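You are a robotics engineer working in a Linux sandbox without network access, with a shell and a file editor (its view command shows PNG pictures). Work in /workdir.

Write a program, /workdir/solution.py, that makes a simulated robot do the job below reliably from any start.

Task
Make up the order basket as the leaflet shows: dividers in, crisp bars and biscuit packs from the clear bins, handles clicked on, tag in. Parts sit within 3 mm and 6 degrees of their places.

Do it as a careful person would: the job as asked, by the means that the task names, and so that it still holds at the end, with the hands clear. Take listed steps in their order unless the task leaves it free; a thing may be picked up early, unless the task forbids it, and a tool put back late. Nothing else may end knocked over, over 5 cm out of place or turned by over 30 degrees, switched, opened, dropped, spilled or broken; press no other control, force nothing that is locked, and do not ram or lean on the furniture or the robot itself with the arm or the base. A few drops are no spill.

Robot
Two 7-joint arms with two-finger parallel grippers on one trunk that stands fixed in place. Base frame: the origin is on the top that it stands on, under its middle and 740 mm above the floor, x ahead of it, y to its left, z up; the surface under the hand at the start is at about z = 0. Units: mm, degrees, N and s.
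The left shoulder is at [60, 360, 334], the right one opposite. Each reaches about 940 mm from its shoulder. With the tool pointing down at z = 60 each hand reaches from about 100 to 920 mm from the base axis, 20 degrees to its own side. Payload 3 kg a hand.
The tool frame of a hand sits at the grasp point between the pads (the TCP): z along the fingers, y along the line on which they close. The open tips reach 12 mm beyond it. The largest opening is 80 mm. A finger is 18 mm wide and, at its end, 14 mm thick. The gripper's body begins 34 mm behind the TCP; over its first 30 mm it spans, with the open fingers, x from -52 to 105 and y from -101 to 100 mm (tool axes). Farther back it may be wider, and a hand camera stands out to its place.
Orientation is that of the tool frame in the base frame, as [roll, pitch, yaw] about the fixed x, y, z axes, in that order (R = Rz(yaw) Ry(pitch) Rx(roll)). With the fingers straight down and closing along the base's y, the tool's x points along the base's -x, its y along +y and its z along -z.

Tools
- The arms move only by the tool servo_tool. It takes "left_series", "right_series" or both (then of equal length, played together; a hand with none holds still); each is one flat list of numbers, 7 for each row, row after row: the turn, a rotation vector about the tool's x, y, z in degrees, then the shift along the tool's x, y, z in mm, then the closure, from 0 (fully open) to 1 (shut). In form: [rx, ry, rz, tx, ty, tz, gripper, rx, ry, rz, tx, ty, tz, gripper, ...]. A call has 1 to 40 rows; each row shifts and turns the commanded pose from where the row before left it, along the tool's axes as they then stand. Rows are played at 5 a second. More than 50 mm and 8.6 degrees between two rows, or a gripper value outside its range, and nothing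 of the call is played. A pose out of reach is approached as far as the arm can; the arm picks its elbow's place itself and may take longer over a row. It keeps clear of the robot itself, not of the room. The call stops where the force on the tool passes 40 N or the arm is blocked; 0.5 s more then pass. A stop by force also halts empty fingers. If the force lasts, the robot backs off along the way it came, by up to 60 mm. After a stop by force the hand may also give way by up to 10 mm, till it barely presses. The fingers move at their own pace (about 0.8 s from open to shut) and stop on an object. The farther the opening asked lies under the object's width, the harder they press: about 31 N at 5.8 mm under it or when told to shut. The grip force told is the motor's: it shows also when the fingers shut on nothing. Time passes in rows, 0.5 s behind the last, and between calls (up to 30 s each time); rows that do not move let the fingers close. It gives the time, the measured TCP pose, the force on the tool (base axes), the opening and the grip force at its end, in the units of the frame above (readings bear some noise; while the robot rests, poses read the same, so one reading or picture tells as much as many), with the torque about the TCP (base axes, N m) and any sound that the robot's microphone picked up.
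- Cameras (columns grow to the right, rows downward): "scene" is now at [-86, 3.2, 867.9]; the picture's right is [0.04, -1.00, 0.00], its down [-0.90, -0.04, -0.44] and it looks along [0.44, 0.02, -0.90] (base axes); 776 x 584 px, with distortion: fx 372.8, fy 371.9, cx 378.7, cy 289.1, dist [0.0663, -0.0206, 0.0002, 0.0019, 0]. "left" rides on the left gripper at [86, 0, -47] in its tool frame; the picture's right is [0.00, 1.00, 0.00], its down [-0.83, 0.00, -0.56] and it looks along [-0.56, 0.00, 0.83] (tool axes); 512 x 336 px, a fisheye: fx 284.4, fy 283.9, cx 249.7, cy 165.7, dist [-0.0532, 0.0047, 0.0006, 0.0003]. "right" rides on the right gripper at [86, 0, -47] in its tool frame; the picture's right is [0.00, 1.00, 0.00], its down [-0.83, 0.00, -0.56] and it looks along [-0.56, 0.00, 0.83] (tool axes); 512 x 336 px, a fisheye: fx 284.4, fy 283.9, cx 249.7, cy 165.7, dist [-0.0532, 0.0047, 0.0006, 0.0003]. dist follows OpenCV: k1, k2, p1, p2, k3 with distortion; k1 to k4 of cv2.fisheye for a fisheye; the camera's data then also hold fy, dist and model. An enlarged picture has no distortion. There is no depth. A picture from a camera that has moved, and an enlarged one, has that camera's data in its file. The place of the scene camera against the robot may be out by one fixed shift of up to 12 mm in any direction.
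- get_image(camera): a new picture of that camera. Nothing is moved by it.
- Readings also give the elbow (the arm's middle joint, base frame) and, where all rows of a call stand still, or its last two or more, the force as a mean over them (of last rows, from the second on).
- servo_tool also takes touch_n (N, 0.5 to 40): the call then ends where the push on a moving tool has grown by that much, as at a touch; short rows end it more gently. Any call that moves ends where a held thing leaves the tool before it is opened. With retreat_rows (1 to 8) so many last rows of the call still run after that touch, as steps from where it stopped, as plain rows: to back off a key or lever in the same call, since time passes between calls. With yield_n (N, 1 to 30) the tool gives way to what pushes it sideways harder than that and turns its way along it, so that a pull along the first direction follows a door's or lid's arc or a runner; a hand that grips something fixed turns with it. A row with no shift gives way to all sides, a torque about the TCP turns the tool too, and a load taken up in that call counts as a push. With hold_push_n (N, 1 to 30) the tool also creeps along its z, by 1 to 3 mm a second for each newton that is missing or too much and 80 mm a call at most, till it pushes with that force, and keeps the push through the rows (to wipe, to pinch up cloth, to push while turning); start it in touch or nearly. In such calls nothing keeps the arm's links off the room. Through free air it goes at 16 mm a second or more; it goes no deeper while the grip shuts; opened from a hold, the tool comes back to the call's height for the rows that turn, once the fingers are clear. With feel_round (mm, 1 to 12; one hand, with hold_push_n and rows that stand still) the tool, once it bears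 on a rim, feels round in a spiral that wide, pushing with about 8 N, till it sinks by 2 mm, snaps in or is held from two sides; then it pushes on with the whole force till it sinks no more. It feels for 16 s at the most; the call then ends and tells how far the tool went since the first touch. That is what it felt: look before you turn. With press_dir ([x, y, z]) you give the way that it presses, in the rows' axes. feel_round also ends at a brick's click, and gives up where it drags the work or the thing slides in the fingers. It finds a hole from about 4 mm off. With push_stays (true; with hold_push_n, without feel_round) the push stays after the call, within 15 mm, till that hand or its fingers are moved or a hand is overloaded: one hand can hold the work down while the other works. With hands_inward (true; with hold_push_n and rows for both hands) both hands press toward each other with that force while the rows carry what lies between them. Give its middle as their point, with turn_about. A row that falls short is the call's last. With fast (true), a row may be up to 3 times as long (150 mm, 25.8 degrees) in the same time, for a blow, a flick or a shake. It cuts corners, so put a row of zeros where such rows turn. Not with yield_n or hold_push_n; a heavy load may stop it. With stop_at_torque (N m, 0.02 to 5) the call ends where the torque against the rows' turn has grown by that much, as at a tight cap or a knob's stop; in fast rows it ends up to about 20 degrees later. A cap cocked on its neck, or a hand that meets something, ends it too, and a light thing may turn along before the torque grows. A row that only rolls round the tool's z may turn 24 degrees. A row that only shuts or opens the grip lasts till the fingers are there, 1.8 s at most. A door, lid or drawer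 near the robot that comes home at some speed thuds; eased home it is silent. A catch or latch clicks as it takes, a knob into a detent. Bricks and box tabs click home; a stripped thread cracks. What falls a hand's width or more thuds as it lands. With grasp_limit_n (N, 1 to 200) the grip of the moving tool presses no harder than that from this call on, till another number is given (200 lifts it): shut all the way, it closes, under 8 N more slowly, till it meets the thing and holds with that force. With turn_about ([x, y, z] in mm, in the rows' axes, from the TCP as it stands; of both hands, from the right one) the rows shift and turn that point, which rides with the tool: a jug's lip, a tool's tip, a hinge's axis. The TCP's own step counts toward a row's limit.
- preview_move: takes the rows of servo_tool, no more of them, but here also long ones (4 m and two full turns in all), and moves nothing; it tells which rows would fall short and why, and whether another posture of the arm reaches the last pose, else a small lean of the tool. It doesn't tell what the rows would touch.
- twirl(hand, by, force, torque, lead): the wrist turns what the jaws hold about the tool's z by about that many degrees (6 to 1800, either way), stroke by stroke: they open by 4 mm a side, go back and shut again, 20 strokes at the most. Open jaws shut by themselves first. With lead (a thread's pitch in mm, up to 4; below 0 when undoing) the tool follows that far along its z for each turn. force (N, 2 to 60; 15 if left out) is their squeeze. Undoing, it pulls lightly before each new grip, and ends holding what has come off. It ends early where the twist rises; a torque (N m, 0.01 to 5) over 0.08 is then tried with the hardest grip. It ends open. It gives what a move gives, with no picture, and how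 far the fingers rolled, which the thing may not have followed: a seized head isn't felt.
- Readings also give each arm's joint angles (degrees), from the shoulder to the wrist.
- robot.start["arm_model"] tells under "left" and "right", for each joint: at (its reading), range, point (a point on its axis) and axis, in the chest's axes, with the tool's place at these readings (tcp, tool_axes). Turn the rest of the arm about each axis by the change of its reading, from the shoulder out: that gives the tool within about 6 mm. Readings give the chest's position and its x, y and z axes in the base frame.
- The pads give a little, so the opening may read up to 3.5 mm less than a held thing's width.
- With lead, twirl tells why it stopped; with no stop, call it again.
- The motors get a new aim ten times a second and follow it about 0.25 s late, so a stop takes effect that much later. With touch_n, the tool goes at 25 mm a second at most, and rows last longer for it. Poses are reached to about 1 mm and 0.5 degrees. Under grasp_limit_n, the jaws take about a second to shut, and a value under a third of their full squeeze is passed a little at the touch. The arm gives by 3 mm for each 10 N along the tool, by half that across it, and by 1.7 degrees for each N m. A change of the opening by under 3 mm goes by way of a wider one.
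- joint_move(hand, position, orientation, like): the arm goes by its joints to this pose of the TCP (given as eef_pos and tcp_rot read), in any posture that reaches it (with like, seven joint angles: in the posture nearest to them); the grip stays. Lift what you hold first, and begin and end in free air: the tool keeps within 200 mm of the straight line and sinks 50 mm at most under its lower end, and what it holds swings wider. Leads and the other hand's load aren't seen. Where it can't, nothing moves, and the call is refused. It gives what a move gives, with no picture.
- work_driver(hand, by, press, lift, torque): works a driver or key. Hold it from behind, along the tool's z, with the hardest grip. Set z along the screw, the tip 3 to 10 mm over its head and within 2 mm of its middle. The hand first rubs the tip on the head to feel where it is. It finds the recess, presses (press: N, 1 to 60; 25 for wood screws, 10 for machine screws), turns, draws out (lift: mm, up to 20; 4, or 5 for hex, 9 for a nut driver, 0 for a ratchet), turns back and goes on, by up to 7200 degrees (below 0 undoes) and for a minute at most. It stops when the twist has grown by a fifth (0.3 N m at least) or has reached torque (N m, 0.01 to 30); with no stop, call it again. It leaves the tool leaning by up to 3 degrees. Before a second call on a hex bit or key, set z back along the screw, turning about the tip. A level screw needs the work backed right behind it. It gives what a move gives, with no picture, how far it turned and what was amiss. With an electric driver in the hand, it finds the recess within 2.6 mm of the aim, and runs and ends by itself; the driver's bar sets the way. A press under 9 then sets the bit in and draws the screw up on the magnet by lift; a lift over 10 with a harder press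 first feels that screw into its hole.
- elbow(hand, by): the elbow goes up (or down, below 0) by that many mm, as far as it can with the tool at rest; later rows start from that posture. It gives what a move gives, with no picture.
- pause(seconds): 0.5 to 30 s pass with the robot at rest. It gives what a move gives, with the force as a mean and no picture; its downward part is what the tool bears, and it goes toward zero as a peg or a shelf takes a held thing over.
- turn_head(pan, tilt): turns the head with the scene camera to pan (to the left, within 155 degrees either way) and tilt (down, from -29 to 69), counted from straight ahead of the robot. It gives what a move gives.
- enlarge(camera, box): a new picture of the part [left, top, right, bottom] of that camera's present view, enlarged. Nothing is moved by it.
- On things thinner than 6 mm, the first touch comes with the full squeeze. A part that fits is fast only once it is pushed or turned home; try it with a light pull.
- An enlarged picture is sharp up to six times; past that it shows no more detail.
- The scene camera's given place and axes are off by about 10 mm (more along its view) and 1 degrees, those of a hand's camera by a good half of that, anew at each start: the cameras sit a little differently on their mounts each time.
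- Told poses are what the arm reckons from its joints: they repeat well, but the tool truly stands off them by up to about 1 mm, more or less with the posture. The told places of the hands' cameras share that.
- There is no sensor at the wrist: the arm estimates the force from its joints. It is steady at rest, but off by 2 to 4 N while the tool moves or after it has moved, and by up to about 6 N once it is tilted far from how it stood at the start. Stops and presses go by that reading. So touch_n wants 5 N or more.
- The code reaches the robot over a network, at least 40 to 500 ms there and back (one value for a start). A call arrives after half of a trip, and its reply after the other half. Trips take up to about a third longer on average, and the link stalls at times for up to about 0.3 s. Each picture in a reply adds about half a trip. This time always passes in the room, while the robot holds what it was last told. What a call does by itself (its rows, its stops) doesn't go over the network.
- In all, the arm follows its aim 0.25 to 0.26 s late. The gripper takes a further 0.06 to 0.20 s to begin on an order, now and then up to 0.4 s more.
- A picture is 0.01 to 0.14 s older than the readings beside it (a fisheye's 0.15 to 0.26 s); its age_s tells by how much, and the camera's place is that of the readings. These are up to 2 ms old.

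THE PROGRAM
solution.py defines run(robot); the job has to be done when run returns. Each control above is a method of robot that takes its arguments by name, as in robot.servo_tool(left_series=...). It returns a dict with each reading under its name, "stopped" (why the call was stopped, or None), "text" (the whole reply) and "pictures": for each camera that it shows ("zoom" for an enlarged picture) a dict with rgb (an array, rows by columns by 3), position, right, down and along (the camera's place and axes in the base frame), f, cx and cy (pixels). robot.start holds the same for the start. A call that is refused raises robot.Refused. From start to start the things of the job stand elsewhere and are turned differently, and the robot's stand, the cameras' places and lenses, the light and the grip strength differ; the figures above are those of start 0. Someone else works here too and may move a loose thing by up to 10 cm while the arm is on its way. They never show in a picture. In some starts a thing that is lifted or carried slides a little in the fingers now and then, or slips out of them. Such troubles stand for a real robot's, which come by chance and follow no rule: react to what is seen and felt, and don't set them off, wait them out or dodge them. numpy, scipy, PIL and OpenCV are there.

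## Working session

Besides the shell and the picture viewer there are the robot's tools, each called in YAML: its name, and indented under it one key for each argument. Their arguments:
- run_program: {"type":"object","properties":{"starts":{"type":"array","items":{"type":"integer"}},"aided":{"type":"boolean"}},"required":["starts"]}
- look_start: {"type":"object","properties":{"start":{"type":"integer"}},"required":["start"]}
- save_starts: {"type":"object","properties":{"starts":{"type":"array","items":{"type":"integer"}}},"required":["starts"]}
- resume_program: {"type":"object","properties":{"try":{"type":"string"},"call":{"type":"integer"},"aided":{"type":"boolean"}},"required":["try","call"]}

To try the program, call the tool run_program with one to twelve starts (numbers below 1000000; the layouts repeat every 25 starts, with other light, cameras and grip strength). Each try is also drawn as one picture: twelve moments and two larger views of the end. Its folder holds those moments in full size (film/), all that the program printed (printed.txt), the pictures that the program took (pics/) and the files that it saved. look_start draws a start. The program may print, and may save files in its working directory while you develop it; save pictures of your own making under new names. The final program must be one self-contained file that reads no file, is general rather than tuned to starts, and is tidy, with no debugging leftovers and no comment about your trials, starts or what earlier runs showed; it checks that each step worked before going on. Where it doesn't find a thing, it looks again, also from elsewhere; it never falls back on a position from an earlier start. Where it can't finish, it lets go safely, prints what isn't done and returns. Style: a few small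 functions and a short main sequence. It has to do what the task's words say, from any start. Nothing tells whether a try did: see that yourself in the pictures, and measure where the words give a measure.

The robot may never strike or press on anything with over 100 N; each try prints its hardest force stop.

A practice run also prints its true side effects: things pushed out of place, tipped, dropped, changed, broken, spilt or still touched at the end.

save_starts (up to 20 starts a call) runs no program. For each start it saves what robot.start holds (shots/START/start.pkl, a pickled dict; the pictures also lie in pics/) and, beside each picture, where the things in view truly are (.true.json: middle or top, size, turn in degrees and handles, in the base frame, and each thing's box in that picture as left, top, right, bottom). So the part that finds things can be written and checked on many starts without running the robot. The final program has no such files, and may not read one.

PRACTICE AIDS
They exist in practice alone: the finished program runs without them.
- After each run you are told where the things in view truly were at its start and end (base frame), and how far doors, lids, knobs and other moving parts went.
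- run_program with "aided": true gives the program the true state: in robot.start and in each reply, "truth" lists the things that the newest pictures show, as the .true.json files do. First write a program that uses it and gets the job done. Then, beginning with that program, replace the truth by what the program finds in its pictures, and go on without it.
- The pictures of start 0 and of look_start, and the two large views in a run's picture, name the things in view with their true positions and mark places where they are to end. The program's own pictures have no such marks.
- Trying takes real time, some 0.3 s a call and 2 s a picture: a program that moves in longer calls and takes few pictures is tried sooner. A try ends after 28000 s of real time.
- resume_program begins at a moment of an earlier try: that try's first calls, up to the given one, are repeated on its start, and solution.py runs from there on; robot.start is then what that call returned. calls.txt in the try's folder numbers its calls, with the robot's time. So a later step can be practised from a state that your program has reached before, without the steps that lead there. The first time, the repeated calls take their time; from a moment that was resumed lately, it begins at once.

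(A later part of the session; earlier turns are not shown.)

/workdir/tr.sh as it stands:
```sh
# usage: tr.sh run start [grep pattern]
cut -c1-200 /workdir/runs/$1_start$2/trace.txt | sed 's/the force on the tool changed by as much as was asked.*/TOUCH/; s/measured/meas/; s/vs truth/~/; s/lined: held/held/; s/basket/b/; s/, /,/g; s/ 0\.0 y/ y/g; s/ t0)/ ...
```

```bash
cd /workdir && cat src/3_arm.py src/4_move.py
```

```text
# --------------------------------------------------------------------------------------- arms

DOWN = frame(roll=180)
FULL_OPENING = 80.0
WRIST = 207.0               # behind the TCP
MAST = [block(frame(z=55), (0, 0, 55), 58), block(frame(-55, 0, 480, pitch=-7), (0, 0, 420), 40)]
SHOULDER = [block(frame(), (70, 0, 0), 86), block(frame(z=-167), (0, 0, 167), 86)]      # x along its hinge
FIXED = MAST + [floor_at(0)] + [part for y in (360, -360) for part in (
    block(frame(60, y, 167), (0, 0, 167), 68), block(frame(60, y, 334), (0, 0, 0), 90),
    block(frame(15, y, 10), (85, 60, 10), 35))]
TRAVEL_HEIGHT = 200.0


def balls(radius, xs, ys, zs):
    return [(*centre, radius) for centre in product(xs, ys, zs)]


PALM = np.array(balls(10, (-8, 8), np.linspace(-91, 91, 24), (-44,))
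                + balls(21, (0,), np.linspace(-81, 81, 10), (-64, -92))
                + balls(32, (0,), (-50, 0, 50), (-92,)) + balls(20, (0,), (-80, 72), (-130,))
                + balls(6, (-46, -36), (-11, 0, 11), (-49, -63, -77))
                + balls(19, (91,), (0,), (-65,)) + balls(10, (45,), (0,), (-84,))
                + balls(10, (62,), (0,), (-77,)) + balls(48, (0,), (0,), (-135, -165)))


@lru_cache(None)
def hand_balls(opening):
    """The hand as balls (x, y, z, radius) in the tool's frame."""
    section = [(out, z) for z, outs in ((7.5, (4.5, 10)), (1.5, (4.5, 12)), (-4.5, (5, 14)), (-10.5, (9, 16)),
                                        (-17, (13, 19)), (-23, (15, 21)), (-29, (15, 22))) for out in outs]
    fingers = [(x, side * (opening / 2 + out), z, 4.5) for side, x, (out, z) in product((-1, 1), (-5, 5), section)]
    return np.vstack([PALM, fingers])


def load_balls(kind, in_hand):
    """A held part as balls in the tool's frame."""
    found = kind_balls(kind)
    return np.c_[carry(in_hand, found[:, :3]), found[:, 3]]


def hand_clearance(poses, shape, blocks):
    return clearance(carry(np.asarray(poses), shape[:, :3]), shape[:, 3], blocks)


class Linkage:
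    """An arm's kinematics, and the search for postures and for ways between them."""

    LINK_RADII = np.array([70, 75, 85, 70, 62, 55, 52, 52, 55, 50])

    def __init__(self, start, side):
        model = start["arm_model"][side]
        self.zero = np.array(model["at"])
        self.low, self.high = np.array(model["range"]).T
        self.points = np.array(model["point"]) + start["chest position"]
        self.axes = np.array(model["axis"]) / norm(model["axis"], axis=1)[:, None]
        self.twists = np.zeros((7, 1, 4, 4))
        self.twists[:, 0, :3, :3] = np.cross(np.eye(3), self.axes[:, None])
        self.twists[:, 0, :3, 3] = np.cross(self.points, self.axes)
        self.tool = told_pose(start, side)
        other_y = -self.points[0, 1]
        self.others = MAST + [block(frame(60, other_y, 334), (70, 0, 0), 98),
                              block(frame(60, other_y, 350), (0, 0, 350), 104)]
        self.easy = np.array([0, 0, 0, 120, 0, 50, -20.0])
        spread = np.random.default_rng(0).uniform(-1, 1, (30, 7))
        self.seeds = self.easy + spread * [110, 40, 110, 45, 160, 60, 150]

    def chain(self, q):
        """For postures (n, 7): a point on each joint's axis, the axes and the tool's pose."""
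        angles = np.radians(q - self.zero).T[..., None, None]
        moved = np.eye(4) + np.sin(angles) * self.twists + (1 - np.cos(angles)) * (self.twists @ self.twists)
        for joint in range(1, 7):
            moved[joint] = moved[joint - 1] @ moved[joint]
        points = np.einsum("jnab,jb->nja", moved[..., :3, :3], self.points) + moved[..., :3, 3].swapaxes(0, 1)
        return points, np.einsum("jnab,jb->nja", moved[..., :3, :3], self.axes), moved[6] @ self.tool

    def links(self, q):
        """Balls along the arm from the shoulder to the wrist, the shoulder's pose and the tool's."""
        points, axes, tool = self.chain(q)
        shoulder, elbow, wrist = points[:, 1], points[:, 3], points[:, 4]
        flange = tool[:, :3, 3] - WRIST * tool[:, :3, 2]
        along = [shoulder + t * (points[:, 2] - shoulder) for t in (0.45, 0.8)]
        along += [elbow + t * (wrist - elbow) for t in (0, 0.28, 0.55, 0.85)]
        along += [wrist - 75 * axes[:, 5], wrist + 65 * axes[:, 5], flange, flange - 45 * tool[:, :3, 2]]
        swung = [frame(*self.points[0], np.degrees(np.arctan2(y, x))) for x, y, _ in axes[:, 1]]
        return np.stack(along, 1), np.array(swung), tool

    def room_left(self, q, shape, blocks):
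        """How far the arm with this hand keeps from the blocks, and from where it would be too near the robot."""
        centres, swung, tool = self.links(q)
        far_end = np.concatenate([centres[:, 5:], carry(tool, PALM[:, :3])], 1)
        radii = np.r_[self.LINK_RADII[5:], PALM[:, 3]]
        return np.minimum.reduce([
            clearance(centres, self.LINK_RADII, blocks + self.others + [floor_at(0)]),
            hand_clearance(tool, shape, blocks + FIXED), clearance(far_end, radii, self.others),
            clearance(carry(inv(swung), far_end), radii, SHOULDER)])

    def solve(self, q, pose, steps, ease):
        """Postures near q that reach the pose, eased away from the joints' limits, and their miss."""
        for step in range(steps):
            points, axes, tool = self.chain(q)
            miss = np.c_[(pose[:3, 3] - tool[:, :3, 3]) / 250,
                         Rotation.from_matrix(pose[:3, :3] @ tool[:, :3, :3].swapaxes(1, 2)).as_rotvec()]
            jac = np.concatenate([np.cross(axes, tool[:, None, :3, 3] - points) / 250, axes], 2)
            weight = np.clip(np.minimum(q - self.low, self.high - q) / 10, 0.1, 1)[:, :, None]
            back = weight * jac @ inv(jac.swapaxes(1, 2) @ (weight * jac) + 3e-4 * np.eye(6))
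            wish = (np.exp((self.low - q) / 10) - np.exp((q - self.high) / 10)
                    + (self.easy - q) * [6, 0, 6, 0, 6, 0, 1] / 1e4) * ease * (step < steps - 4)
            miss_left = miss - np.einsum("nji,nj->ni", jac, wish)
            change = np.degrees(wish + np.einsum("nji,ni->nj", back, miss_left))
            change /= np.maximum(1, np.abs(change).max(1) / 25)[:, None]
            q = np.clip(q + change, self.low, self.high)
        return q, norm(miss, axis=1) * 250

    def posture(self, poses, blocks, now, spare=0):
        """The best posture at the end of a row of poses that the arm can follow: (posture, cost, pose) or None.

        The last poses, as many as are spare, may be left out at a cost.
        """
        q, strain, best = np.vstack([now, self.seeds]), 0.0, None
        for index, pose in enumerate(poses):
            if norm(pose[:3, 3] - WRIST * pose[:3, 2] - self.points[0]) > 795:
                break
            before, left_out = q, len(poses) - 1 - index
            q, miss = self.solve(q, pose, 9 if index else 32, 0.15 if index else 0.5)
            margin = np.minimum(q - self.low, self.high - q).min(1)
            strain = np.maximum(strain, np.maximum(0, 12 - margin) / 4 + np.maximum(0, 50 - q[:, 3]) / 15)
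            good = (miss < 1.5) & (margin > 2.5) & (q[:, 5] < 125) & (q[:, 3] > 32)
            good &= (np.abs(q - before).max(1) < 40) | (index == 0)
            q, strain = q[good], strain[good]
            room = self.room_left(q, PALM[-2:], blocks) if len(q) else strain
            q, strain = q[room > 8], np.maximum(strain, (25 - room) / 6)[room > 8]
            if not len(q):
                break
            cost = strain + np.abs(q - self.easy) @ [0.5, 0, 2, 0, 4, 0, 0.5] / 400 + 1.5 * left_out
            choice = np.argmin(cost + np.abs(q - now).max(1) / 200)
            if left_out <= spare and (not best or cost[choice] < best[1]):
                best = q[choice], cost[choice], pose
        return best

    def route(self, start, goal, shape, blocks):
        """Postures that lead from start to goal in clear straight moves of the joints, high over the table."""
        ends = np.array([start, goal])
        tools = self.chain(ends)[2]
        blocks = blocks + [floor_at(min(150, (carry(tools, shape[:, :3])[..., 2] - shape[:, 3]).min() - 25))]
        at_ends = self.room_left(ends, shape, blocks)

        def clear(*stops):
            line = np.vstack([np.linspace(a, b, 4 + int(np.abs(b - a).max() / 5)) for a, b in zip(stops, stops[1:])])
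            away = norm(self.chain(line)[2][:, None, :3, 3] - tools[:, :3, 3], axis=2)
            return np.all(self.room_left(line, shape, blocks) > (at_ends - 4 + away / 8).min(1).clip(None, 20))

        def lifted(q, by):
            return self.solve(q[None], raised(self.chain(q[None])[2][0], by), 15, 0.2)[0][0]

        ways = [[]] + [[lifted((start + goal) / 2, by)] for by in (80, 160, 260)]
        ways += [[lifted(start, by), lifted(goal, by)] for by in (80, 180)]
        rng = np.random.default_rng(0)
        for spread in np.linspace(5, 40, 200):
            shift = rng.normal(0, spread, 7) - [0, spread / 2, 0, spread, 0, 0, 0]
            ways.append([np.clip(start + t * (goal - start) + shift, self.low + 6, self.high - 6)
                         for t in ((0.2, 0.8), (0, 1))[len(ways) % 2]])
        for way in ways:
            if at_ends[1] > -2 and clear(start, *way, goal):
                return way + [goal]
        raise Trouble("no clear way for the arm")


def told_pose(reading, side):
    roll, pitch, yaw = reading[side + "_tcp_rot"]
    return frame(*reading[side + "_eef_pos"], yaw, pitch, roll)


LOOKOUTS = [np.array([swing, 0, 0, 100, 0, 112, 0.0]) for swing in (60, 15, -35, -90)]
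PARKED = LOOKOUTS[-1]
MOST_ROWS = 40


class Arm:
    """One arm: its latest readings, what it holds and its moves."""

    def __init__(self, robot, side):
        self.robot, self.side = robot, side
        self.linkage = Linkage(robot.start, side)
        self.aim = told_pose(robot.start, side)
        self.asked_opening = FULL_OPENING
        self.held, self.in_hand, self.hold = None, None, None
        self.way_back, self.failed_puts = None, 0
        self.camera_fix, self.clicks = np.eye(4), 0
        self.note(robot.start)

    def note(self, reply):
        """Takes over the readings of a reply, and tells whether the move went to its end."""
        self.pose = told_pose(reply, self.side)
        self.joints = np.array(reply[self.side + "_joint angles"])
        self.opening = reply[self.side + "_opening"]
        self.force = np.array(reply[self.side + "_wrist_force"])
        self.reply = reply
        self.clicks += any(sound in (reply.get("heard") or "") for sound in ("snap", "click"))
        arrived = not reply["stopped"] and gap(self.pose, self.aim) < 5
        if not arrived:
            self.aim = self.pose
        return arrived

    def play(self, rows, **options):
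        closure = 1 - self.asked_opening / FULL_OPENING
        series = [float(value) for row in rows for value in (*row, closure)]
        try:
            return self.note(self.robot.servo_tool(**{self.side + "_series": series}, **options))
        except self.robot.Refused as refusal:
            self.aim = self.pose
            raise Trouble("the move was refused: %s" % refusal)

    def move(self, *poses, speed=150, **options):
        """Goes in straight lines through the poses; False if it was stopped on the way."""
        rows = []
        for pose in poses:
            turn, shift = turn_between(self.aim, pose), pose[:3, 3] - self.aim[:3, 3]
            count = min(int(max(norm(shift), 5 * norm(turn)) / speed * 5) + 1, MOST_ROWS // len(poses))
            for index in range(count):
                axes = self.aim[:3, :3] @ Rotation.from_rotvec(turn * index / count, degrees=True).as_matrix()
                rows.append([*turn / count, *shift @ axes / count])
            self.aim = pose
        return self.play(rows, **options)

    def go(self, *poses, **options):
        if not self.move(*poses, **options):
            raise Trouble("the arm was stopped: %s" % (self.reply["stopped"] or "out of reach"))

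    def grip(self, opening, **options):
        self.asked_opening = min(opening, FULL_OPENING)
        self.play([np.zeros(6)], **options)

    def shape(self):
        hand = hand_balls(self.opening)
        return np.vstack([hand, load_balls(self.held.kind, self.in_hand)]) if self.held else hand

    def blocks(self):
        centres, _, tool = self.linkage.links(self.joints[None])
        hand = block(tool[0] @ frame(25, 0, -80), (80, 100, 95), 25)
        return [hand] + [block(frame(*centre), (0, 0, 0), radius + 25)
                         for centre, radius in zip(centres[0], Linkage.LINK_RADII)]

    def travel(self, posture, blocks, pose=None):
        """Goes by the joints to a posture."""
        stops = [self.joints] + self.linkage.route(self.joints, posture, self.shape(), blocks)
        steps = np.vstack([np.linspace(a, b, int(np.abs(b - a)[:6].max() / 65) + 2)[1:]
                           for a, b in zip(stops, stops[1:])])
        for step in steps[:-1]:
            self.swing(step)
        self.swing(posture, pose)

    def swing(self, posture, pose=None, halvings=2):
        """One move by the joints; if the robot finds no way for it, it is made in halves."""
        pose = self.linkage.chain(posture[None])[2][0] if pose is None else pose
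        angles = Rotation.from_matrix(pose[:3, :3]).as_euler("xyz", degrees=True)
        try:
            reply = self.robot.joint_move(hand=self.side, position=pose[:3, 3].tolist(),
                                          orientation=angles.tolist(), like=posture.tolist())
        except self.robot.Refused as refusal:
            if not halvings:
                raise Trouble("the move was refused: %s" % refusal)
            self.swing((self.joints + posture) / 2, None, halvings - 1)
            return self.swing(posture, pose, halvings - 1)
        self.aim = pose
        if not self.note(reply):
            raise Trouble("the arm was stopped: %s" % reply["stopped"])

    def park(self, blocks):
        if np.abs(self.joints - PARKED).max() > 15:
            self.travel(PARKED, blocks)

    def look(self):
        picture = self.robot.get_image(camera=self.side)["pictures"][self.side]
        return View(picture, self.camera_fix, self.pose, self.opening)

    def look_at(self, point, turn, distance, blocks):
        """A view of a point from above, or None; turn swings the hand round it, from the shoulder's side."""
        back = np.degrees(np.arctan2(*(self.linkage.points[0] - point)[1::-1]))
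        for slant in (-14, -34, 0, -44):
            pose = frame(*point, back + turn) @ DOWN @ frame(pitch=slant) @ frame(z=-distance, yaw=90) @ inv(CAMERA)
            found = self.linkage.posture([pose], blocks, self.joints)
            if found and found[1] < 2 and self.linkage.room_left(found[0][None], self.shape(), blocks) > 20:
                self.travel(found[0], blocks, pose)
                return self.look()
```

```bash
cd /workdir && cat src/5_plan.py; cat devsrc/trace.py; cat ed.py
```

```text
# ----------------------------------------------------------------------------------- planning

@dataclass(eq=False)
class Hold:
    """How a part sits in the fingers."""
    grip: np.ndarray            # the tool in the part's frame, before it is pitched
    pitch: float
    width: float
    cost: float

    def tool(self, skew=0.0, roll=0.0):
        return self.grip @ frame(yaw=skew, roll=roll) @ frame(pitch=self.pitch)


@dataclass(eq=False)
class Way:
    """A way of the hand down and up again."""
    low: np.ndarray
    clear: np.ndarray           # straight above low
    tops: list                  # where it may begin and end, high enough to travel
    opening: float
    cost: float

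    def hover(self, arm, blocks):
        """The posture, its cost and the pose at which an arm begins the way, or None."""
        found = (arm.linkage.posture([self.low, (self.low + self.clear) / 2, *np.linspace(self.clear, top, 4)],
                                     blocks, arm.joints, spare=2) for top in self.tops)
        return min(filter(None, found), key=lambda entry: entry[1], default=None)

    def shunned_cost(self, shunned):
        """shunned are poses of the tool at which something has failed."""
        return 3 * sum(gap(self.low, pose) < 15 and norm(turn_between(self.low, pose)) < 12 for pose in shunned)


@dataclass
class Plan:
    arm: Arm
    grasp: tuple                # the thing, its hold, and the flip, skew and roll of the hand at the pick
    way: Way
    cost: float


def holds(kind):
    grips = [(frame(x, 0, z), KINDS[kind].width, cost) for x, z, cost in KINDS[kind].grips]
    if kind in PACKS:
        grips.append((frame(z=23, yaw=90), 73, 2.5))
    return [Hold(grip @ DOWN, pitch, width, cost + abs(pitch) / 15 + (pitch < 0))
            for grip, width, cost in grips for pitch in (0, 15, 30, 45, -15, -30)]


def attitudes(kind):
    """How a part may be held over its place, as (turn, tilt, lean): a bar may tilt and a pack may lean."""
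    return list(product((0, 180), range(-30, 31, 6) if kind == "bar" else (0,),
                        (0, 15, -15, 25, -25) if kind in PACKS else (0,)))


def from_shoulder(pose):
    """The level step from the nearer shoulder to a pose."""
    return pose[:2, 3] - (60, np.copysign(360, pose[1, 3]))


def way_up(low, opening, rise, hanging, blocks, margin=2.0):
    """The way straight up by the rise, then back along the tool till what hangs below can travel.

    Close to a shoulder, where the arm cannot fold enough, the way may also slant outward.
    """
    clear, shape, blocks = raised(low, rise), hand_balls(opening), blocks + FIXED
    if hand_clearance(low, shape, blocks) <= margin:
        return None
    top = clear @ frame(z=max(TRAVEL_HEIGHT + hanging - clear[2, 3], 20) / clear[2, 2])
    wrist = from_shoulder(top @ frame(z=-WRIST))
    tops = [top] + [frame(*wrist * min(260 - norm(wrist), 90) / norm(wrist)) @ top] * bool(norm(wrist) < 230)
    rooms = [hand_clearance(np.vstack([np.linspace(low, clear, 4), np.linspace(clear, top, 6)[1:]]), shape, blocks).min()
             for top in tops]
    if rooms[0] > margin:
        tops = [top for top, room in zip(tops, rooms) if room > min(rooms[0] - 0.5, 7)]
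        return Way(low, clear, tops, opening, max(0, 7 - rooms[0]) / 3)


def way_to_pick(thing, hold, flip, skew, roll, blocks):
    """The way to set the open fingers round a part; where it is tight, one of them keeps closer to the part."""
    across, best = np.radians(abs(skew)), None
    opening = round(min(FULL_OPENING, hold.width / np.cos(across) + 18 * np.tan(across) + 10 + abs(roll) / 3))
    low = thing.pose @ frame(yaw=flip) @ hold.tool(skew, roll)
    if hand_clearance(low, hand_balls(hold.width), blocks) < 0:
        return None
    for aside in (0, 2.5, -2.5) if hold.width < 70 and not KINDS[thing.kind].stands else (0,):
        way = (not best or best.cost > 0.8) and way_up(low @ frame(y=aside), opening, 35, hold.grip[2, 3], blocks)
        if way:
            way.cost += abs(aside) / 6
            best = way if not best or way.cost < best.cost else best
    return best


def way_to_put(kind, tool, width, place, attitude, blocks):
    """The way to bring a part as deep into its place as there is room for the tool, given in its frame.

    Plates and handles go all the way in. The fingers do not fit beside bars and packs, so these are
    let go just above their places, a bar with its far end dipped into its lane. A bar that falls
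    slews back toward its upper end, so it is held a little ahead where there is room.
    """
    (turn, tilt, lean), opening = attitude, min(FULL_OPENING, width + 8)
    if np.sign(tilt) * tool[0, 3] > 10:
        return None
    middle, slope = KINDS[kind].solids[0][0][2], np.radians(abs(tilt))
    resting = frame(z=BAR_FOOT * np.sin(slope) + middle * np.cos(slope), pitch=tilt, roll=lean) @ frame(z=-middle)
    stages = sorted(product(range(0, 1 if KINDS[kind].stands else 66, 2), (0, 3, 6) if tilt else (0,)), key=sum)
    lows = place @ frame(yaw=turn) @ [frame(np.clip(fall - 2, 0, 16) * tilt / 45 - back * np.sign(tilt), 0, fall)
                                      for fall, back in stages] @ resting @ tool
    for index in np.flatnonzero(hand_clearance(lows, hand_balls(opening), blocks) > 2)[:9]:
        (fall, back), low = stages[index], lows[index]
        foot = place[2, 3] + fall
        way = way_up(low, opening, max(15, SOCKET_TOP + 15 - foot), low[2, 3] - foot, blocks)
        if way:
            way.cost *= KINDS[kind].stands
            way.cost += abs(tilt) / 10 + abs(lean) / 5 + back / 6 + fall / (3 if kind == "bar" else 12)
            return way


def plan_carry(arms, things, place, obstacles, shunned):
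    """The best arm, thing, hold and ways to bring one of these like things to the place, or None.

    obstacles(thing) gives the blocks of everything else; arms maps each arm to the cost of using it.
    """
    kind, blocks = things[0].kind, {thing: obstacles(thing) for thing in things}
    postures, picks, best = {}, {}, None

    def strain(arm, way, thing):
        if (arm, way) not in postures:
            postures[arm, way] = way.hover(arm, blocks[thing])
        return postures[arm, way][1] if postures[arm, way] else np.inf

    options = []
    for hold, attitude in product(holds(kind), attitudes(kind)):
        put = way_to_put(kind, hold.tool(), hold.width, place, attitude, blocks[things[0]])
        skews = (0, 15, -15, 30, -30) if not KINDS[kind].stands and hold.width < 70 else (0,)
        rolls = (0,) if KINDS[kind].stands else (0, 10, -10, 20, -20)
        flips = attitude[:1] if kind == "tag" else (0, 180)
        cost = put and hold.cost + put.cost + put.shunned_cost(shunned)
        options += [(cost + abs(skew) / 8 + abs(roll) / 4, put, (thing, hold, flip, skew, roll))
                    for thing, flip, skew, roll in product(things, flips, skews, rolls) if put]
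    for cost, put, grasp in sorted(options, key=lambda option: option[0]):
        thing, hold = grasp[:2]
        if best and (cost > best.cost - 0.8 or len(postures) > 300):
            break
        if grasp not in picks:
            picks[grasp] = way_to_pick(*grasp, blocks[thing])
        for arm, total in arms.items() if picks[grasp] else ():
            total += cost + picks[grasp].cost + picks[grasp].shunned_cost(shunned)
            for way in (put, picks[grasp]):
                total += strain(arm, way, thing) if total < (best.cost if best else np.inf) else 0
            if total < (best.cost if best else np.inf):
                best = Plan(arm, grasp, picks[grasp], total)
    return best


def best_way(arms, ways, blocks, shunned):
    """Of ways, each with a tag, the cheapest that an arm can follow: (arm, way, tag) or None."""
    best, least = None, np.inf
    ways = [(way.cost + way.shunned_cost(shunned), way, tag) for way, tag in ways if way]
    for (cost, way, tag), (arm, arm_cost) in product(sorted(ways, key=lambda entry: entry[0]), arms.items()):
        found = cost + arm_cost < least - (1.5 if len(ways) > 10 else 0) and way.hover(arm, blocks)
        if found and cost + arm_cost + found[1] < least:
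            best, least = (arm, way, tag), cost + arm_cost + found[1]
    return best


def freer_places(thing, blocks, least_gain):
    """Places close by at which the hand has more room round a bar or pack, as Things, the best first."""
    tools = np.array([frame(yaw=flip) @ hold.tool()
                      for hold, flip in product(holds(thing.kind), (0, 180)) if hold.cost < 2.5])
    hand, blocks, found = hand_balls(KINDS[thing.kind].width + 10), blocks + FIXED, []

    def ease(pose):
        room = hand_clearance(pose @ tools, hand, blocks).clip(-8, 8).mean()
        return room + min(norm(from_shoulder(pose)), 260) / 25 - gap(pose, thing.pose) / 40

    for along, across in list(product((0, 18, -18, 36, -36), (0, 14, -14, 26, -26)))[1:]:
        pose = thing.pose @ frame(along, across)
        room = hand_clearance(raised(np.linspace(thing.pose, pose, 6), 8), kind_balls(thing.kind), blocks)
        if room.min() > min(room[0] - 0.5, 4) and room[-1] > 4:
            found.append((ease(pose) - ease(thing.pose), pose))
    return [Thing(thing.kind, pose) for gain, pose in sorted(found, key=lambda entry: -entry[0]) if gain > least_gain]


def ways_to_draw(thing, place, blocks, leans):
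    """Ways to set the shut fingertips on a bar or pack, each with the tool's pose on the part."""
    top = 2 * KINDS[thing.kind].solids[0][0][2]
    spots = product((0, 17, -17, 34, -34), (0, 4, -4, 8, -8)) if thing.kind == "bar" else product(
        (0, 8, -8), (0, 7, -7, 14, -14))
    for (along, aside), (pitch, roll) in product(spots, leans):
        tip = DOWN @ frame(pitch=pitch, roll=roll) @ frame(9 * np.sign(pitch), -7 * np.sign(roll), -12)
        tools = [frame(along, aside, top, yaw) for yaw in range(0, 360, 20)] @ tip
        for tool, room in zip(tools, hand_clearance(place @ tools, hand_balls(0), blocks)):
            way = room > 1 and way_up(thing.pose @ tool, 0, 25, top, blocks, margin=1)
            if way:
                way.cost += np.hypot(pitch, roll) / 15 + abs(along) / 60 + abs(aside) / 8 + max(0, 7 - room) / 5
                way.cost -= gap(way.low, place @ tool) / 3
                yield way, tool


# development tracing
def _truth(kind):
    return [(true_thing(t),t) for t in (SPY.truth or []) if true_thing(t) and true_thing(t).kind==kind]
def _err(kind,pose):
    h=max(m[2]+k[2] for m,k in KINDS[kind].solids)/2 if kind!='leaflet' else 0
    c=carry(pose,np.array([[0,0,h]]))[0]; T=_truth(kind)
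    if not T: return 'no truth'
    th,t=min(T,key=lambda a:norm(np.subtract(a[1]['centre'],c)))
    tc=np.array(t['centre']) if kind!='leaflet' else th.pose[:3,3]
    e=pose[:3,:3].T@(c-tc)
    return '(%.1f %.1f %.1f y%.1f t%d)'%(*e,(heading(pose)-heading(th.pose)+90)%180-90,t['tilt'])
def _wrap(cls,name,before=None,after=None):
    f=getattr(cls,name)
    def g(self,*a,**k):
        if before: before(self,*a,**k)
        r=f(self,*a,**k)
        if after: after(self,r,*a,**k)
        return r
    setattr(cls,name,g)
JOB=[None]
def _look(arm):
    import sys
    fr=sys._getframe(2); names=[]
    while fr and len(names)<3:
        if fr.f_code.co_name not in('g','<dictcomp>'): names.append(fr.f_code.co_name)
        fr=fr.f_back
    t=JOB[0].table; SPY.tag='<'.join(names)
    SPY.extra=dict(things=[(x.kind,x.pose.copy()) for x in t.things()],placed={k:v.pose.copy() for k,v in t.placed.items()},held=(arm.held.kind,arm.in_hand.copy()) if arm.held else None,aim=arm.aim.copy(),fix=arm.camera_fix.copy())
_wrap(Arm,'look',_look)
_wrap(Job,'__init__',after=lambda s,r,robot:JOB.__setitem__(0,s))
def _stock(s,r,views):
    say('stock',[a.side for a in s.workers],' '.join('%s(%.0f,%.0f)%.2f'%(t.kind[:3]+'B'*(t.kind in BINS),*t.pose[:2,3],t.votes) for t in s.table.bystanders+s.table.things()))
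_wrap(Job,'take_stock',after=_stock)
_wrap(Job,'measure_camera',after=lambda s,r,arm:say('camera',arm.side,len(r),arm.camera_fix[:3,3]))
_wrap(Job,'pick',lambda s,p:say('PICK',p.grasp[0].kind,p.grasp[0].pose[:2,3],p.arm.side,'cost',float(p.cost),p.grasp[1].grip[[0,2],3],p.grasp[1].pitch,p.grasp[1].width,p.grasp[2:]),lambda s,r,p:say('  picked',p.arm.opening))
_wrap(Job,'look_before_pick',after=lambda s,r,arm,t:say('  seen',_err(t.kind,t.pose)))
_sight=sight; LAST={}
def sight(view,thing,*a,**k):
    r=_sight(view,thing,*a,**k); LAST[thing.kind]='%.2f/%.2f/%.2f'%(r.shown,r.support,r.firmness); return r
_sn=sight_near
def sight_near(view,thing,*a,**k):
    r=_sn(view,thing,*a,**k)
    if r: LAST[thing.kind]='%.2f/%.2f/%.2f'%(r.shown,r.support,r.firmness)
    return r
def _lined(s,r,arm,step,turn):
    d=frame(yaw=0)@arm.hold.tool()@arm.in_hand
    say('  lined: held',LAST.get(arm.held.kind),_err(arm.held.kind,arm.aim@arm.in_hand),'slid',d[:3,3],'pitch %.1f'%np.degrees(np.arcsin(-d[2,0])),'basket',LAST.get('basket'),_err('basket',s.table.basket.pose),'fall %.0f tilt %.0f cam %s'%(carry(r.low@arm.in_hand,np.array([[41,0,0],[-41,0,0]]))[:,2].min()-s.table.place(step)[2,3],np.degrees(np.arccos(min(1,(r.low@arm.in_hand)[2,2]))),'%d/%d'%(turn[0],np.sign(-arm.hold.grip[0,3]))))
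_wrap(Job,'line_up',after=_lined)
_wrap(Job,'lower',after=lambda s,r,arm,low,a,b:KINDS[arm.held.kind].stands and say('  lowered',r,(a,b),arm.pose[:3,3]-low[:3,3],arm.force))
def _meas(s,r,view,step,search=False):
    s=JOB[0]; t=s.table.placed[step]; e=inv(s.table.place(step))@t.pose
    say('  measured',t.kind,r,LAST.get(t.kind),e[:3,3],'yaw %.1f'%heading(e),'vs truth',_err(t.kind,t.pose),'basket',LAST.get('basket'),_err('basket',s.table.basket.pose))
_wrap(Table,'measure',after=_meas)
def _drawn(s,low,*a):
    e=inv(s.table.basket.pose)@low; say('  drawn',s.arm.side[0],e[:2,3].round(),'yaw %.0f lean %.0f'%(heading(e),np.degrees(np.arccos(min(1,-e[2,2])))),'dz %.1f'%(s.arm.touch[2,3]-low[2,3]))
_wrap(Job,'draw',after=_drawn)
def _moved(s,r,*a,**k):
    if k.get('touch_n')==6: s.touch=s.pose
_wrap(Arm,'move',after=_moved)

def _rel(step):
    T=JOB[0].table; kind=ORDER[step][0]; B=_truth('basket'); P=_truth(kind)
    if not B or not P: return ''
    b=B[0][0].pose
    if norm(turn_between(b,T.basket.pose))>90: b=b@frame(yaw=180)
    pl=b@ORDER[step][1]; th=min(P,key=lambda a:gap(a[0].pose,pl))[0]; e=inv(pl)@th.pose
    return 'true(%.1f %.1f y%.0f)'%(*e[:2,3],(heading(e)+90)%180-90)
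def _insp(s,r,steps):
    for k,v in r.items(): say('  inspected',k,np.array(v)[:,[0,1,3]] if v else None,_rel(k))
_wrap(Job,'inspect',after=_insp)
_wrap(Job,'put_back',lambda s,arm:say('PUT BACK'))
_wrap(Job,'hover',after=lambda s,r,arm,way,*a:gap(r,way.tops[0])>5 and say('  low hover',r[2,3],'slant',float(norm((r-way.low)[:2,3])),arm.joints.round()))

_wrap(Job,'make_room',lambda s,step,t,c:LAST.__setitem__('room',t.pose[:2,3].copy()),lambda s,r,step,t,c:r and say('ROOM',t.kind,LAST['room'],'cost',float(c),'to',t.pose[:2,3]))
def _bins(s,r,thing,view):
    T=[t for t in (SPY.truth or []) if ' bin' in t['name']]
    for b in s.table.loose:
        if b.kind in BINS and gap(b.pose,thing.pose)<220: say('  bin',b.pose[:2,3],heading(b.pose),[(t['centre'][:2],t['yaw']) for t in T if b.kind in t['name']])
_wrap(Job,'confirm',after=_bins)

def _score():
    from scipy.optimize import least_squares
    T=JOB[0].table
    if not SPY.truth or not T.basket: return
    x,y=T.basket.pose[:2,3]; seen={}
    SPY.r.turn_head(pan=float(np.degrees(np.arctan2(y,x+86))),tilt=55.0)
    truth=SPY.r.get_image(camera='scene')['truth']
    th=[(true_thing(t),t) for t in truth if true_thing(t)]
    B=[t for k,t in th if k.kind=='basket'][0]; b=np.array([*B['centre'][:2],B['yaw']],float)
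    def errs(b,kind):
        out=[]
        for k,P in ORDER:
            if k!=kind: continue
            pl=frame(b[0],b[1],0,b[2])@P; c=[(a,t) for a,t in th if a.kind==k]
            if not c: out.append([99,99,99,99,99]); continue
            a,t=min(c,key=lambda e:gap(e[0].pose,pl)); e=inv(pl)@a.pose
            out.append([*e[:3,3],(heading(e)+90)%180-90,t['tilt']])
        return np.array(out)
    f=least_squares(lambda x:np.r_[(x-b)/0.29,errs(x,'handle')[:,:2].ravel().clip(-3,3)/0.5,errs(x,'tag')[:,:2].ravel().clip(-3,3)/0.7,errs(x,'divider')[:,0].clip(-3,3)/0.8],b).x
    E={k:errs(f,k) for k in ('divider','bar','milk','peach','handle','tag')}; A=np.vstack(list(E.values()))
    w,wt=norm(A[:,:3],axis=1).max(),np.abs(A[:,3:]).max()
    print('Step score %s %.1f mm %.0f deg |'%('OK' if w<=3 and wt<=6 else 'BAD',w,wt),' '.join(k[0]+':'+'/'.join('%.1f'%x for x in norm(e[:,:3],axis=1)) for k,e in E.items()))
    print('errors',{k:e[:,:4].round(1).tolist() for k,e in E.items()})
_run0=run
def run(robot):
    _run0(robot); _score()
def sub(f,a,b):
    s=open(f).read(); assert a in s,(f,a); open(f,'w').write(s.replace(a,b,1))
def cut(f,a,b,new):
    s=open(f).read(); i=s.index(a); j=s.index(b,i) if b else len(s); open(f,'w').write(s[:i]+new+s[j:])
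H,T,S,A,M,P,J=['/workdir/src/'+x+'.py' for x in('0_head','1_things','2_see','3_arm','4_move','5_plan','6_job')]
```

```bash
cd /workdir && cp -r src src_033 && sh tr.sh 033 721 | head -40 | cut -c1-220; echo ------; sh tr.sh 033 738 | tail -42 | cut -c1-240; ls runs/033_start721 | head; grep -n "" runs/033_start721/calls.txt | sed -n 40,75p | cut -c1-200
```

```text
[38 t=76] camera right 4 [3.4,-3.6,3.3]
[38 t=76] camera left 0 [0.0,0.0,0.0]
[38 t=76] stock ['right'] pos(259,103)0.34 boa(472,192)0.25 bas(327,-477)0.00 lea(580,-493)0.20 han(420,-106)0.99 han(504,-872)0.49 bar(208,-202)0.71 bar(193,-147)0.57 bar(180,-91)0.50 bar(166,-39)0.4
[38 t=76] PICK divider [491.9,-352.6] right cost 2.7 [0.0,62.0] 30 4 (0,0,0)
[44 t=118]   seen (-0.1 0.0 y-0.1)
[50 t=130]   picked 3.6
[53 t=134]   held 0.49/0.92/0.86 (-0.2 0.9 -0.0 y-0.6) slid [0.0,0.0,0.1] pitch -0.0 b 0.99/0.78/0.72 (-0.5 0.7 y0.5) fall -0 tilt 0 cam 180/0
[55 t=137]   held 0.49/0.90/0.82 (-0.3 0.6 -1.0 y-0.5) slid [0.0,0.0,0.1] pitch -0.0 b 0.53/0.80/0.78 (0.2 0.2 y0.4) fall -0 tilt 0 cam 180/0
[58 t=148]   lowered True (0,0) [-1.5,0.0,-0.1] [0.8,-1.2,3.2]
[62 t=154]   meas divider True 1.00/0.82/0.61 [-0.0,0.0,0.0] yaw -0.0 ~ (-0.8 1.3 y-0.1) b 1.00/0.78/0.70 (-1.4 0.3 y-0.1)
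[62 t=154] PICK divider [513.8,-622.0] right cost 1.5 [0.0,62.0] 15 4 (0,0,0)
[68 t=167]   seen (-0.2 -0.0 y-0.3)
[74 t=178]   picked 2.9
[77 t=183]   held 0.59/0.82/0.80 (0.9 0.7 20.0 y-0.1 t4) slid [0.0,0.0,-0.9] pitch 0.0 b 0.99/0.76/0.71 (-1.3 -0.3 y0.0) fall -0 tilt 0 cam 180/0
[79 t=185]   held 0.59/0.81/0.78 (0.9 0.6 20.0 y0.0 t4) slid [0.0,0.0,-0.9] pitch 0.0 b 0.75/0.85/0.82 (-1.4 0.3 y-0.1) fall -0 tilt 0 cam 180/0
[81 t=190]   lowered False (0,0) [-9.1,-0.1,66.2] [0.8,-1.8,1.1]
   [82 servo_tool t=193] {'stopped': 'stopped in row 7 (right hand): the held thing left the tool'}
Step 2: the arm was stopped: stopped in row 7 (right hand): the held thing left the tool; the commanded pose is now the meas one
[84 t=194]   meas divider True 0.98/0.89/0.66 [0.0,0.0,0.0] yaw -0.0 ~ (-4.0 0.3 -29.0 y-0.0 t29) b 1.00/0.77/0.73 (-1.4 -0.2 y-0.0)
[84 t=194] PICK bar [165.7,-38.9] right cost 9.5 [45.0,30.0] 0 30 (180,0,0)
[89 t=217]   bin [187.6,-123.1] -75.9 [([188.0,-123.0],-76.0)]
[89 t=217]   seen (-0.4 -0.1 -2.0 y-0.3)
[95 t=229]   picked 29.8
[99 t=236]   held 0.38/0.68/0.53 (0.5 0.6 3.5 y-0.8 t35) slid [0.0,-0.1,3.2] pitch 0.3 b 0.89/0.77/0.71 (-1.1 0.2 y0.0) fall 6 tilt 30 cam 0/-1
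[105 t=249]   meas bar True 1.00/0.72/0.66 [-0.9,1.7,-0.2] yaw 1.4 ~ (0.3 0.5 -0.2 y0.4) b 1.00/0.81/0.72 (-1.1 0.1 y-0.0)
[105 t=249] PICK bar [179.8,-97.1] right cost 9.1 [-45.0,30.0] 15 30 (0,0,0)
[109 t=283]   bin [187.6,-122.1] -76.1 [([188.0,-123.0],-76.0)]
[109 t=283]   seen (-0.0 -1.2 -2.0 y-0.4)
[115 t=295]   picked 29.8
[118 t=303]   held 0.88/0.94/0.91 (-0.1 0.1 -0.7 y0.8 t30) slid [-0.1,1.1,1.8] pitch -0.4 b 0.50/0.71/0.60 (-2.1 0.2 y0.2) fall 4 tilt 30 cam 0/1
Step 4: the bar does not go in
[127 t=322]   held 0.84/0.94/0.93 (0.3 -0.2 0.5 y0.1 t24) slid [-0.1,1.2,1.7] pitch -0.5 b 0.59/0.61/0.41 (-1.7 1.1 y-0.1) fall 10 tilt 24 cam 180/1
Step 4: the bar does not go in
[132 t=333] PUT BACK
[151 t=409]   drawn l [-376.0,-158.0] yaw -75 lean 0 dz 2.0
[151 t=409] ROOM bar [180.8,-94.9] cost 12.3 to [177.7,-81.2]
[151 t=409] PICK bar [177.7,-81.2] right cost 10.8 [45.0,27.0] 0 30 (180,0,0)
[158 t=438]   bin [186.2,-122.4] -75.9 [([188.0,-123.0],-76.0)]
[158 t=438]   seen (1.3 -1.6 -2.0 y-0.8)
[164 t=449]   picked 29.8
------
[444 t=1083]   lowered True (0,0) [0.5,-0.4,0.2] [1.7,-1.2,1.5]
[448 t=1088]   meas handle True 1.00/0.99/0.87 [0.0,0.0,0.0] yaw -0.0 ~ (-1.3 0.7 y0.2) b 0.94/0.81/0.75 (-0.1 -1.4 y0.2)
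[448 t=1088] PICK handle [453.8,-726.2] right cost 4.1 [16.0,87.0] 45 10 (0,0,0)
[454 t=1099]   bin [309.1,-709.2] -89.8 [([310.0,-710.0],-90.0)]
[454 t=1099]   seen (0.1 0.4 y0.4)
[462 t=1114]   picked 9.3
[464 t=1116]   held 0.38/0.97/0.82 (1.0 0.4 -0.0 y0.2) slid [0.0,0.0,-7.7] pitch -0.0 b 0.86/0.81/0.77 (0.4 -1.2 y0.2) fall -0 tilt 0 cam 180/-1
[466 t=1119]   held 0.37/0.97/0.81 (1.6 0.0 -0.0 y0.2) slid [0.0,0.0,-7.7] pitch -0.0 b 0.54/0.78/0.72 (-0.2 -0.5 y0.1) fall -0 tilt 0 cam 180/-1
[468 t=1123]   lowered False (0,0) [0.1,-0.2,9.0] [3.6,-0.9,0.5]
[470 t=1125]   held 0.37/0.97/0.81 (0.6 0.4 -0.0 y0.1) slid [0.0,0.0,-7.7] pitch -0.0 b 0.54/0.77/0.70 (0.0 -0.2 y0.2) fall -0 tilt 0 cam 180/-1
[472 t=1129]   lowered False (0,0) [0.3,0.2,9.3] [2.5,-2.0,1.8]
[474 t=1130]   held 0.37/0.97/0.81 (-2.0 1.1 3.0 y0.2 t3) slid [0.0,0.0,-7.7] pitch -0.0 b 0.54/0.79/0.72 (-1.3 -0.6 y0.3) fall -0 tilt 0 cam 180/-1
   [476 servo_tool t=1135] {'stopped': 'stopped in row 11 (right hand): TOUCH','heard': 'snap'}
[477 t=1137]   lowered True (2.2,0) [-2.0,0.1,2.5] [2.3,-0.4,2.3]
[481 t=1142]   meas handle True 1.00/0.92/0.90 [0.0,-0.0,0.0] yaw 0.0 ~ (-0.8 -0.2 y0.1) b 0.86/0.87/0.76 (-0.5 -0.7 y0.1)
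[510 t=1182] stock ['right'] pos(259,203)0.37 boa(473,291)0.19 bas(264,-391)0.00 lea(551,-457)0.38 tag(477,-396)2.81 barB(322,-40)6.32 pacB(310,-710)3.24 div(287,-316)0.00 div(242,-467)0.00 bar(281,-3
Step 13: no tag was found within reach
[544 t=1265] stock ['right'] pos(259,203)0.37 boa(473,291)0.19 bas(265,-392)0.00 lea(551,-458)0.35 tag(477,-399)3.36 barB(321,-37)8.00 pacB(310,-708)4.38 div(288,-316)0.00 div(242,-467)0.00 bar(281,-3
Step 13: no tag was found within reach
[545 t=1297] PICK tag [477.3,-398.8] right cost 8.5 [12.0,47.0] -15 4 (0,0,0)
[553 t=1310]   seen (-0.1 -0.8 y0.6)
[559 t=1320]   picked 3.5
Step 13: the hand finds no way to the place
Step 13: the hand finds no way to the place
[561 t=1323] PUT BACK
[567 t=1336] PICK tag [477.2,-399.0] right cost 16.5 [12.0,47.0] -15 4 (0,0,0)
[572 t=1343]   seen (-1.2 -0.7 y1.0)
[578 t=1354]   picked 3.5
Step 13: the hand finds no way to the place
Step 13: the hand finds no way to the place
[580 t=1357] PUT BACK
[586 t=1370] PICK tag [477.2,-398.8] right cost 24.5 [12.0,47.0] -15 4 (0,0,0)
[591 t=1376]   seen (-0.6 -0.2 y0.2)
[597 t=1386]   picked 3.5
[599 t=1389]   held 0.64/0.83/0.71 (-0.5 0.3 -0.0 y0.1) slid [0.0,-0.0,-0.4] pitch -0.0 b 0.28/0.80/0.80 (-0.4 0.2 y0.2) fall 0 tilt 0 cam 0/-1
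[601 t=1392]   held 0.67/0.22/0.17 (-1.1 0.5 y0.2) slid [0.0,-0.0,-0.4] pitch -0.0 b 0.66/0.24/0.23 (-0.4 0.2 y0.2) fall 0 tilt 0 cam 0/-1
[603 t=1398]   lowered True (0,0) [0.2,-0.1,-0.3] [1.6,-0.8,-0.6]
[609 t=1408]   meas tag True 0.61/0.93/0.83 [0.0,0.0,0.0] yaw 0.0 ~ (-1.0 -0.5 y0.2) b 0.83/0.73/0.72 (-0.6 0.1 y0.2)
The b is made up.
Step score OK 1.4 mm 1 deg | d:0.5/0.4 b:0.7/0.5/0.7/1.4 m:1.4/0.8 p:0.4/1.0 h:0.5/0.4 t:0.5
errors {'divider': [[-0.4,0.2,0.0,0.1],[-0.1,0.3,0.0,0.1]],'bar': [[-0.7,-0.2,0.0,0.1],[0.4,-0.3,0.0,0.1],[-0.6,-0.3,0.0,0.1],[-0.3,-1.4,0.0,-0.9]],'milk': [[-0.7,1.2,0.0,0.
[611 t=1413] end; cpu 424.6
calls.txt
film
film.png
log.pkl
pics
printed.txt
solution.py
trace.txt
40:40 110.0 s joint_move
41:41 113.0 s joint_move
42:42 115.3 s servo_tool
43:43 115.6 s get_image
44:44 118.1 s servo_tool
45:45 120.4 s servo_tool
46:46 121.5 s servo_tool
47:47 124.0 s servo_tool
48:48 125.3 s servo_tool
49:49 127.5 s servo_tool
50:50 129.8 s servo_tool
51:51 132.1 s joint_move
52:52 134.4 s joint_move
53:53 134.8 s get_image
54:54 136.9 s servo_tool
55:55 137.3 s get_image
56:56 139.2 s servo_tool
57:57 143.9 s servo_tool
58:58 148.1 s servo_tool
59:59 149.3 s servo_tool
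60:60 151.8 s servo_tool
61:61 153.7 s servo_tool
62:62 154.1 s get_image
63:63 156.2 s servo_tool
64:64 158.4 s joint_move
65:65 161.9 s joint_move
66:66 163.6 s servo_tool
67:67 163.9 s get_image
68:68 166.6 s servo_tool
69:69 168.7 s servo_tool
70:70 169.8 s servo_tool
71:71 172.3 s servo_tool
72:72 173.6 s servo_tool
73:73 175.8 s servo_tool
74:74 177.9 s servo_tool
75:75 180.2 s joint_move
```

```bash
cd /workdir && cat state.py logs.py show.py crop.py; cat devsrc/spy.py; cat truthlib.py; nproc
```

```text
from vlib import *
def state(r,s,n):
    L=load(r,s); l=min(L,key=lambda l:abs(l['n']-n)); ex=l['extra']
    st=pickle.load(open('shots/0/start.pkl','rb')) if not os.path.exists(f'shots/{s}/start.pkl') else pickle.load(open(f'shots/{s}/start.pkl','rb'))
    class Rb: start=st
    job=Job(Rb); T=job.table; placed=list(ex['placed'].values())
    for k,p in ex['things']:
        t=Thing(k,p.copy(),1)
        if k=='basket': T.basket=t
        elif k=='leaflet': T.leaflet=t
        elif not any(np.allclose(p,q) for q in placed): T.loose.append(t)
    T.placed={k:Thing(ORDER[k][0],p.copy()) for k,p in ex['placed'].items()}
    for a in job.arms:
        a.joints=np.array(l['read'][a.side+'_joint angles'])
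        if a.side==l['name']: job.arm=a
    return job,l
import glob,pickle,cv2,numpy as np,os
def load(n,s='*'):
    d=glob.glob(f'/workdir/runs/{n:03d}_start{s}')[0]
    L=pickle.load(open(d+'/log.pkl','rb')); F=sorted((f for f in glob.glob(d+'/pics/*.png') if not os.path.basename(f).startswith('000_')),key=lambda f:int(os.path.basename(f).split('_')[0]))
    assert len(F)-len(L) in (0,1),(len(F),len(L))
    for l,f in zip(L,F): l['file']=f
    return L
def pic(l):
    return dict(l['pic'],rgb=cv2.imread(l['file'])[:,:,::-1].copy())
def sheet(ims,cols,out='/workdir/v/a.png',sc=1,names=None):
    h=max(i.shape[0] for i in ims); w=max(i.shape[1] for i in ims); o=[]
    for k,i in enumerate(ims):
        c=np.zeros((h,w,3),np.uint8); c[:i.shape[0],:i.shape[1]]=i if i.ndim==3 else i[...,None]
        if sc!=1: c=cv2.resize(c,None,fx=sc,fy=sc,interpolation=cv2.INTER_CUBIC if sc>1 else cv2.INTER_AREA)
        if names: cv2.putText(c,str(names[k]),(4,14),0,0.45,(255,255,0),1)
        o.append(c)
    while len(o)%cols: o.append(o[0]*0)
    cv2.imwrite(out,np.vstack([np.hstack(o[k:k+cols]) for k in range(0,len(o),cols)])[:,:,::-1])
import sys
from logs import *
ims=[];names=[]
for a in sys.argv[1:]:
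    r,s,n=map(int,a.split(':')); L=load(r,s); l=min(L,key=lambda l:abs(l['n']-n)); ims.append(pic(l)['rgb']); names.append('%d:%d'%(s,l['n']))
sheet(ims,2,names=names,sc=1.4 if len(ims)<=4 else 1.2)
import sys
from vlib import *
ims=[];names=[]
u=float(sys.argv[1])
for a in sys.argv[2:]:
    r,s,n=map(int,a.split(':')); L=load(r,s); l=min(L,key=lambda l:abs(l['n']-n))
    v=mkview(l); B=[p for k,p in l['extra']['things'] if k=='basket'][0]
    c=v.pixels(inv(v.pose)@B,np.array([[u,0,20.]]))[0].astype(int); im=np.pad(pic(l)['rgb'],((100,100),(100,100),(0,0)))
    ims.append(cv2.resize(im[c[1]:c[1]+200,c[0]:c[0]+200],None,fx=2.3,fy=2.3,interpolation=cv2.INTER_CUBIC)); names.append('%d:%d'%(s,l['n']))
sheet(ims,3,names=names)


import sys as _sys, io as _io, pickle as _pk, time as _time, traceback as _tb
class Spy:
    """development wrapper: counts calls, keeps truth and picture metadata"""
    def __init__(s, robot):
        s.r=robot; s.start=robot.start; s.Refused=robot.Refused; s.n=0; s.log=[]; s.truth=robot.start.get('truth'); s.tag=''; s.read=robot.start; s.extra={}
    def __getattr__(s,name):
        f=getattr(s.r,name)
        def call(**kw):
            s.n+=1
            try: r=f(**kw)
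            except s.Refused as e:
                print('   REFUSED',name,{k:np.round(v,1).tolist() if isinstance(v,list) and len(v)<8 else '' for k,v in kw.items()},'from',s.read.get(kw.get('hand','')+'_joint angles'),str(e)[:200]); raise
            if 'hold_push_n' in kw and not getattr(s,'told',0): s.told=1; open('push.txt','w').write(r['text'])
            if 'clock' in r: s.read=r
            if r.get('pictures'):
                s.truth=r.get('truth')
                for c,p in r['pictures'].items():
                    s.log.append(dict(n=s.n,name=c,cam=kw.get('camera'),tag=s.tag,pic={k:v for k,v in p.items() if k!='rgb'},truth=s.truth,read={k:v for k,v in s.read.items() if k not in('pictures','text','truth','arm_model')},extra=dict(s.extra)))
            odd={k:(v.split('; the comm')[0].replace('the force on the tool changed by as much as was asked','TOUCH') if isinstance(v,str) else v) for k,v in r.items() if not k.startswith(('left_','right_','chest','head','left joints allow','right joints allow','stops so far')) and k not in('text','pictures','truth','clock') and not k.startswith('stopped in') and v}
            if odd: print('   [%d %s t=%.0f] %s'%(s.n,name,s.read['clock'],str(odd)[:260]))
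            return r
        return call
    def save(s): _pk.dump(s.log,open('log.pkl','wb'))
def say(*a):
    print('[%d t=%.0f]'%(SPY.n,SPY.read['clock']),*[np.round(x,1).tolist() if isinstance(x,(np.ndarray,float)) else x for x in a])
_run=run
def run(robot):
    global SPY
    SPY=Spy(robot); _out=_sys.stdout; _sys.stdout=_buf=_io.StringIO()
    try: _run(SPY)
    except Exception: _tb.print_exc(); print(_tb.format_exc())
    finally:
        SPY.save(); say('end; cpu',_time.process_time()); _sys.stdout=_out
        open('trace.txt','w').write(_buf.getvalue()); print('\n'.join(l[:150] for l in _buf.getvalue().splitlines() if l.startswith(('Step','Stopped','Not done','The basket','Trace','  File')) or 'Error' in l)[-700:])
NAMES={'small order basket':('basket',0),'basket divider':('divider',0),'pick-up tag':('tag',0),'crisp bar':('bar',90),'milk biscuit pack':('milk',90),'peach biscuit pack':('peach',90),'clip-on handle':('handle',90),'leaflet':('leaflet',0)}
def true_thing(t):
    if t['name'] not in NAMES: return None
    k,off=NAMES[t['name']]
    P=frame(t['centre'][0],t['centre'][1],t['foot_top_z'][0],t['yaw']+off)
    if k=='leaflet': P=P@frame(0,-96,0)
    return Thing(k,P)
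2
```

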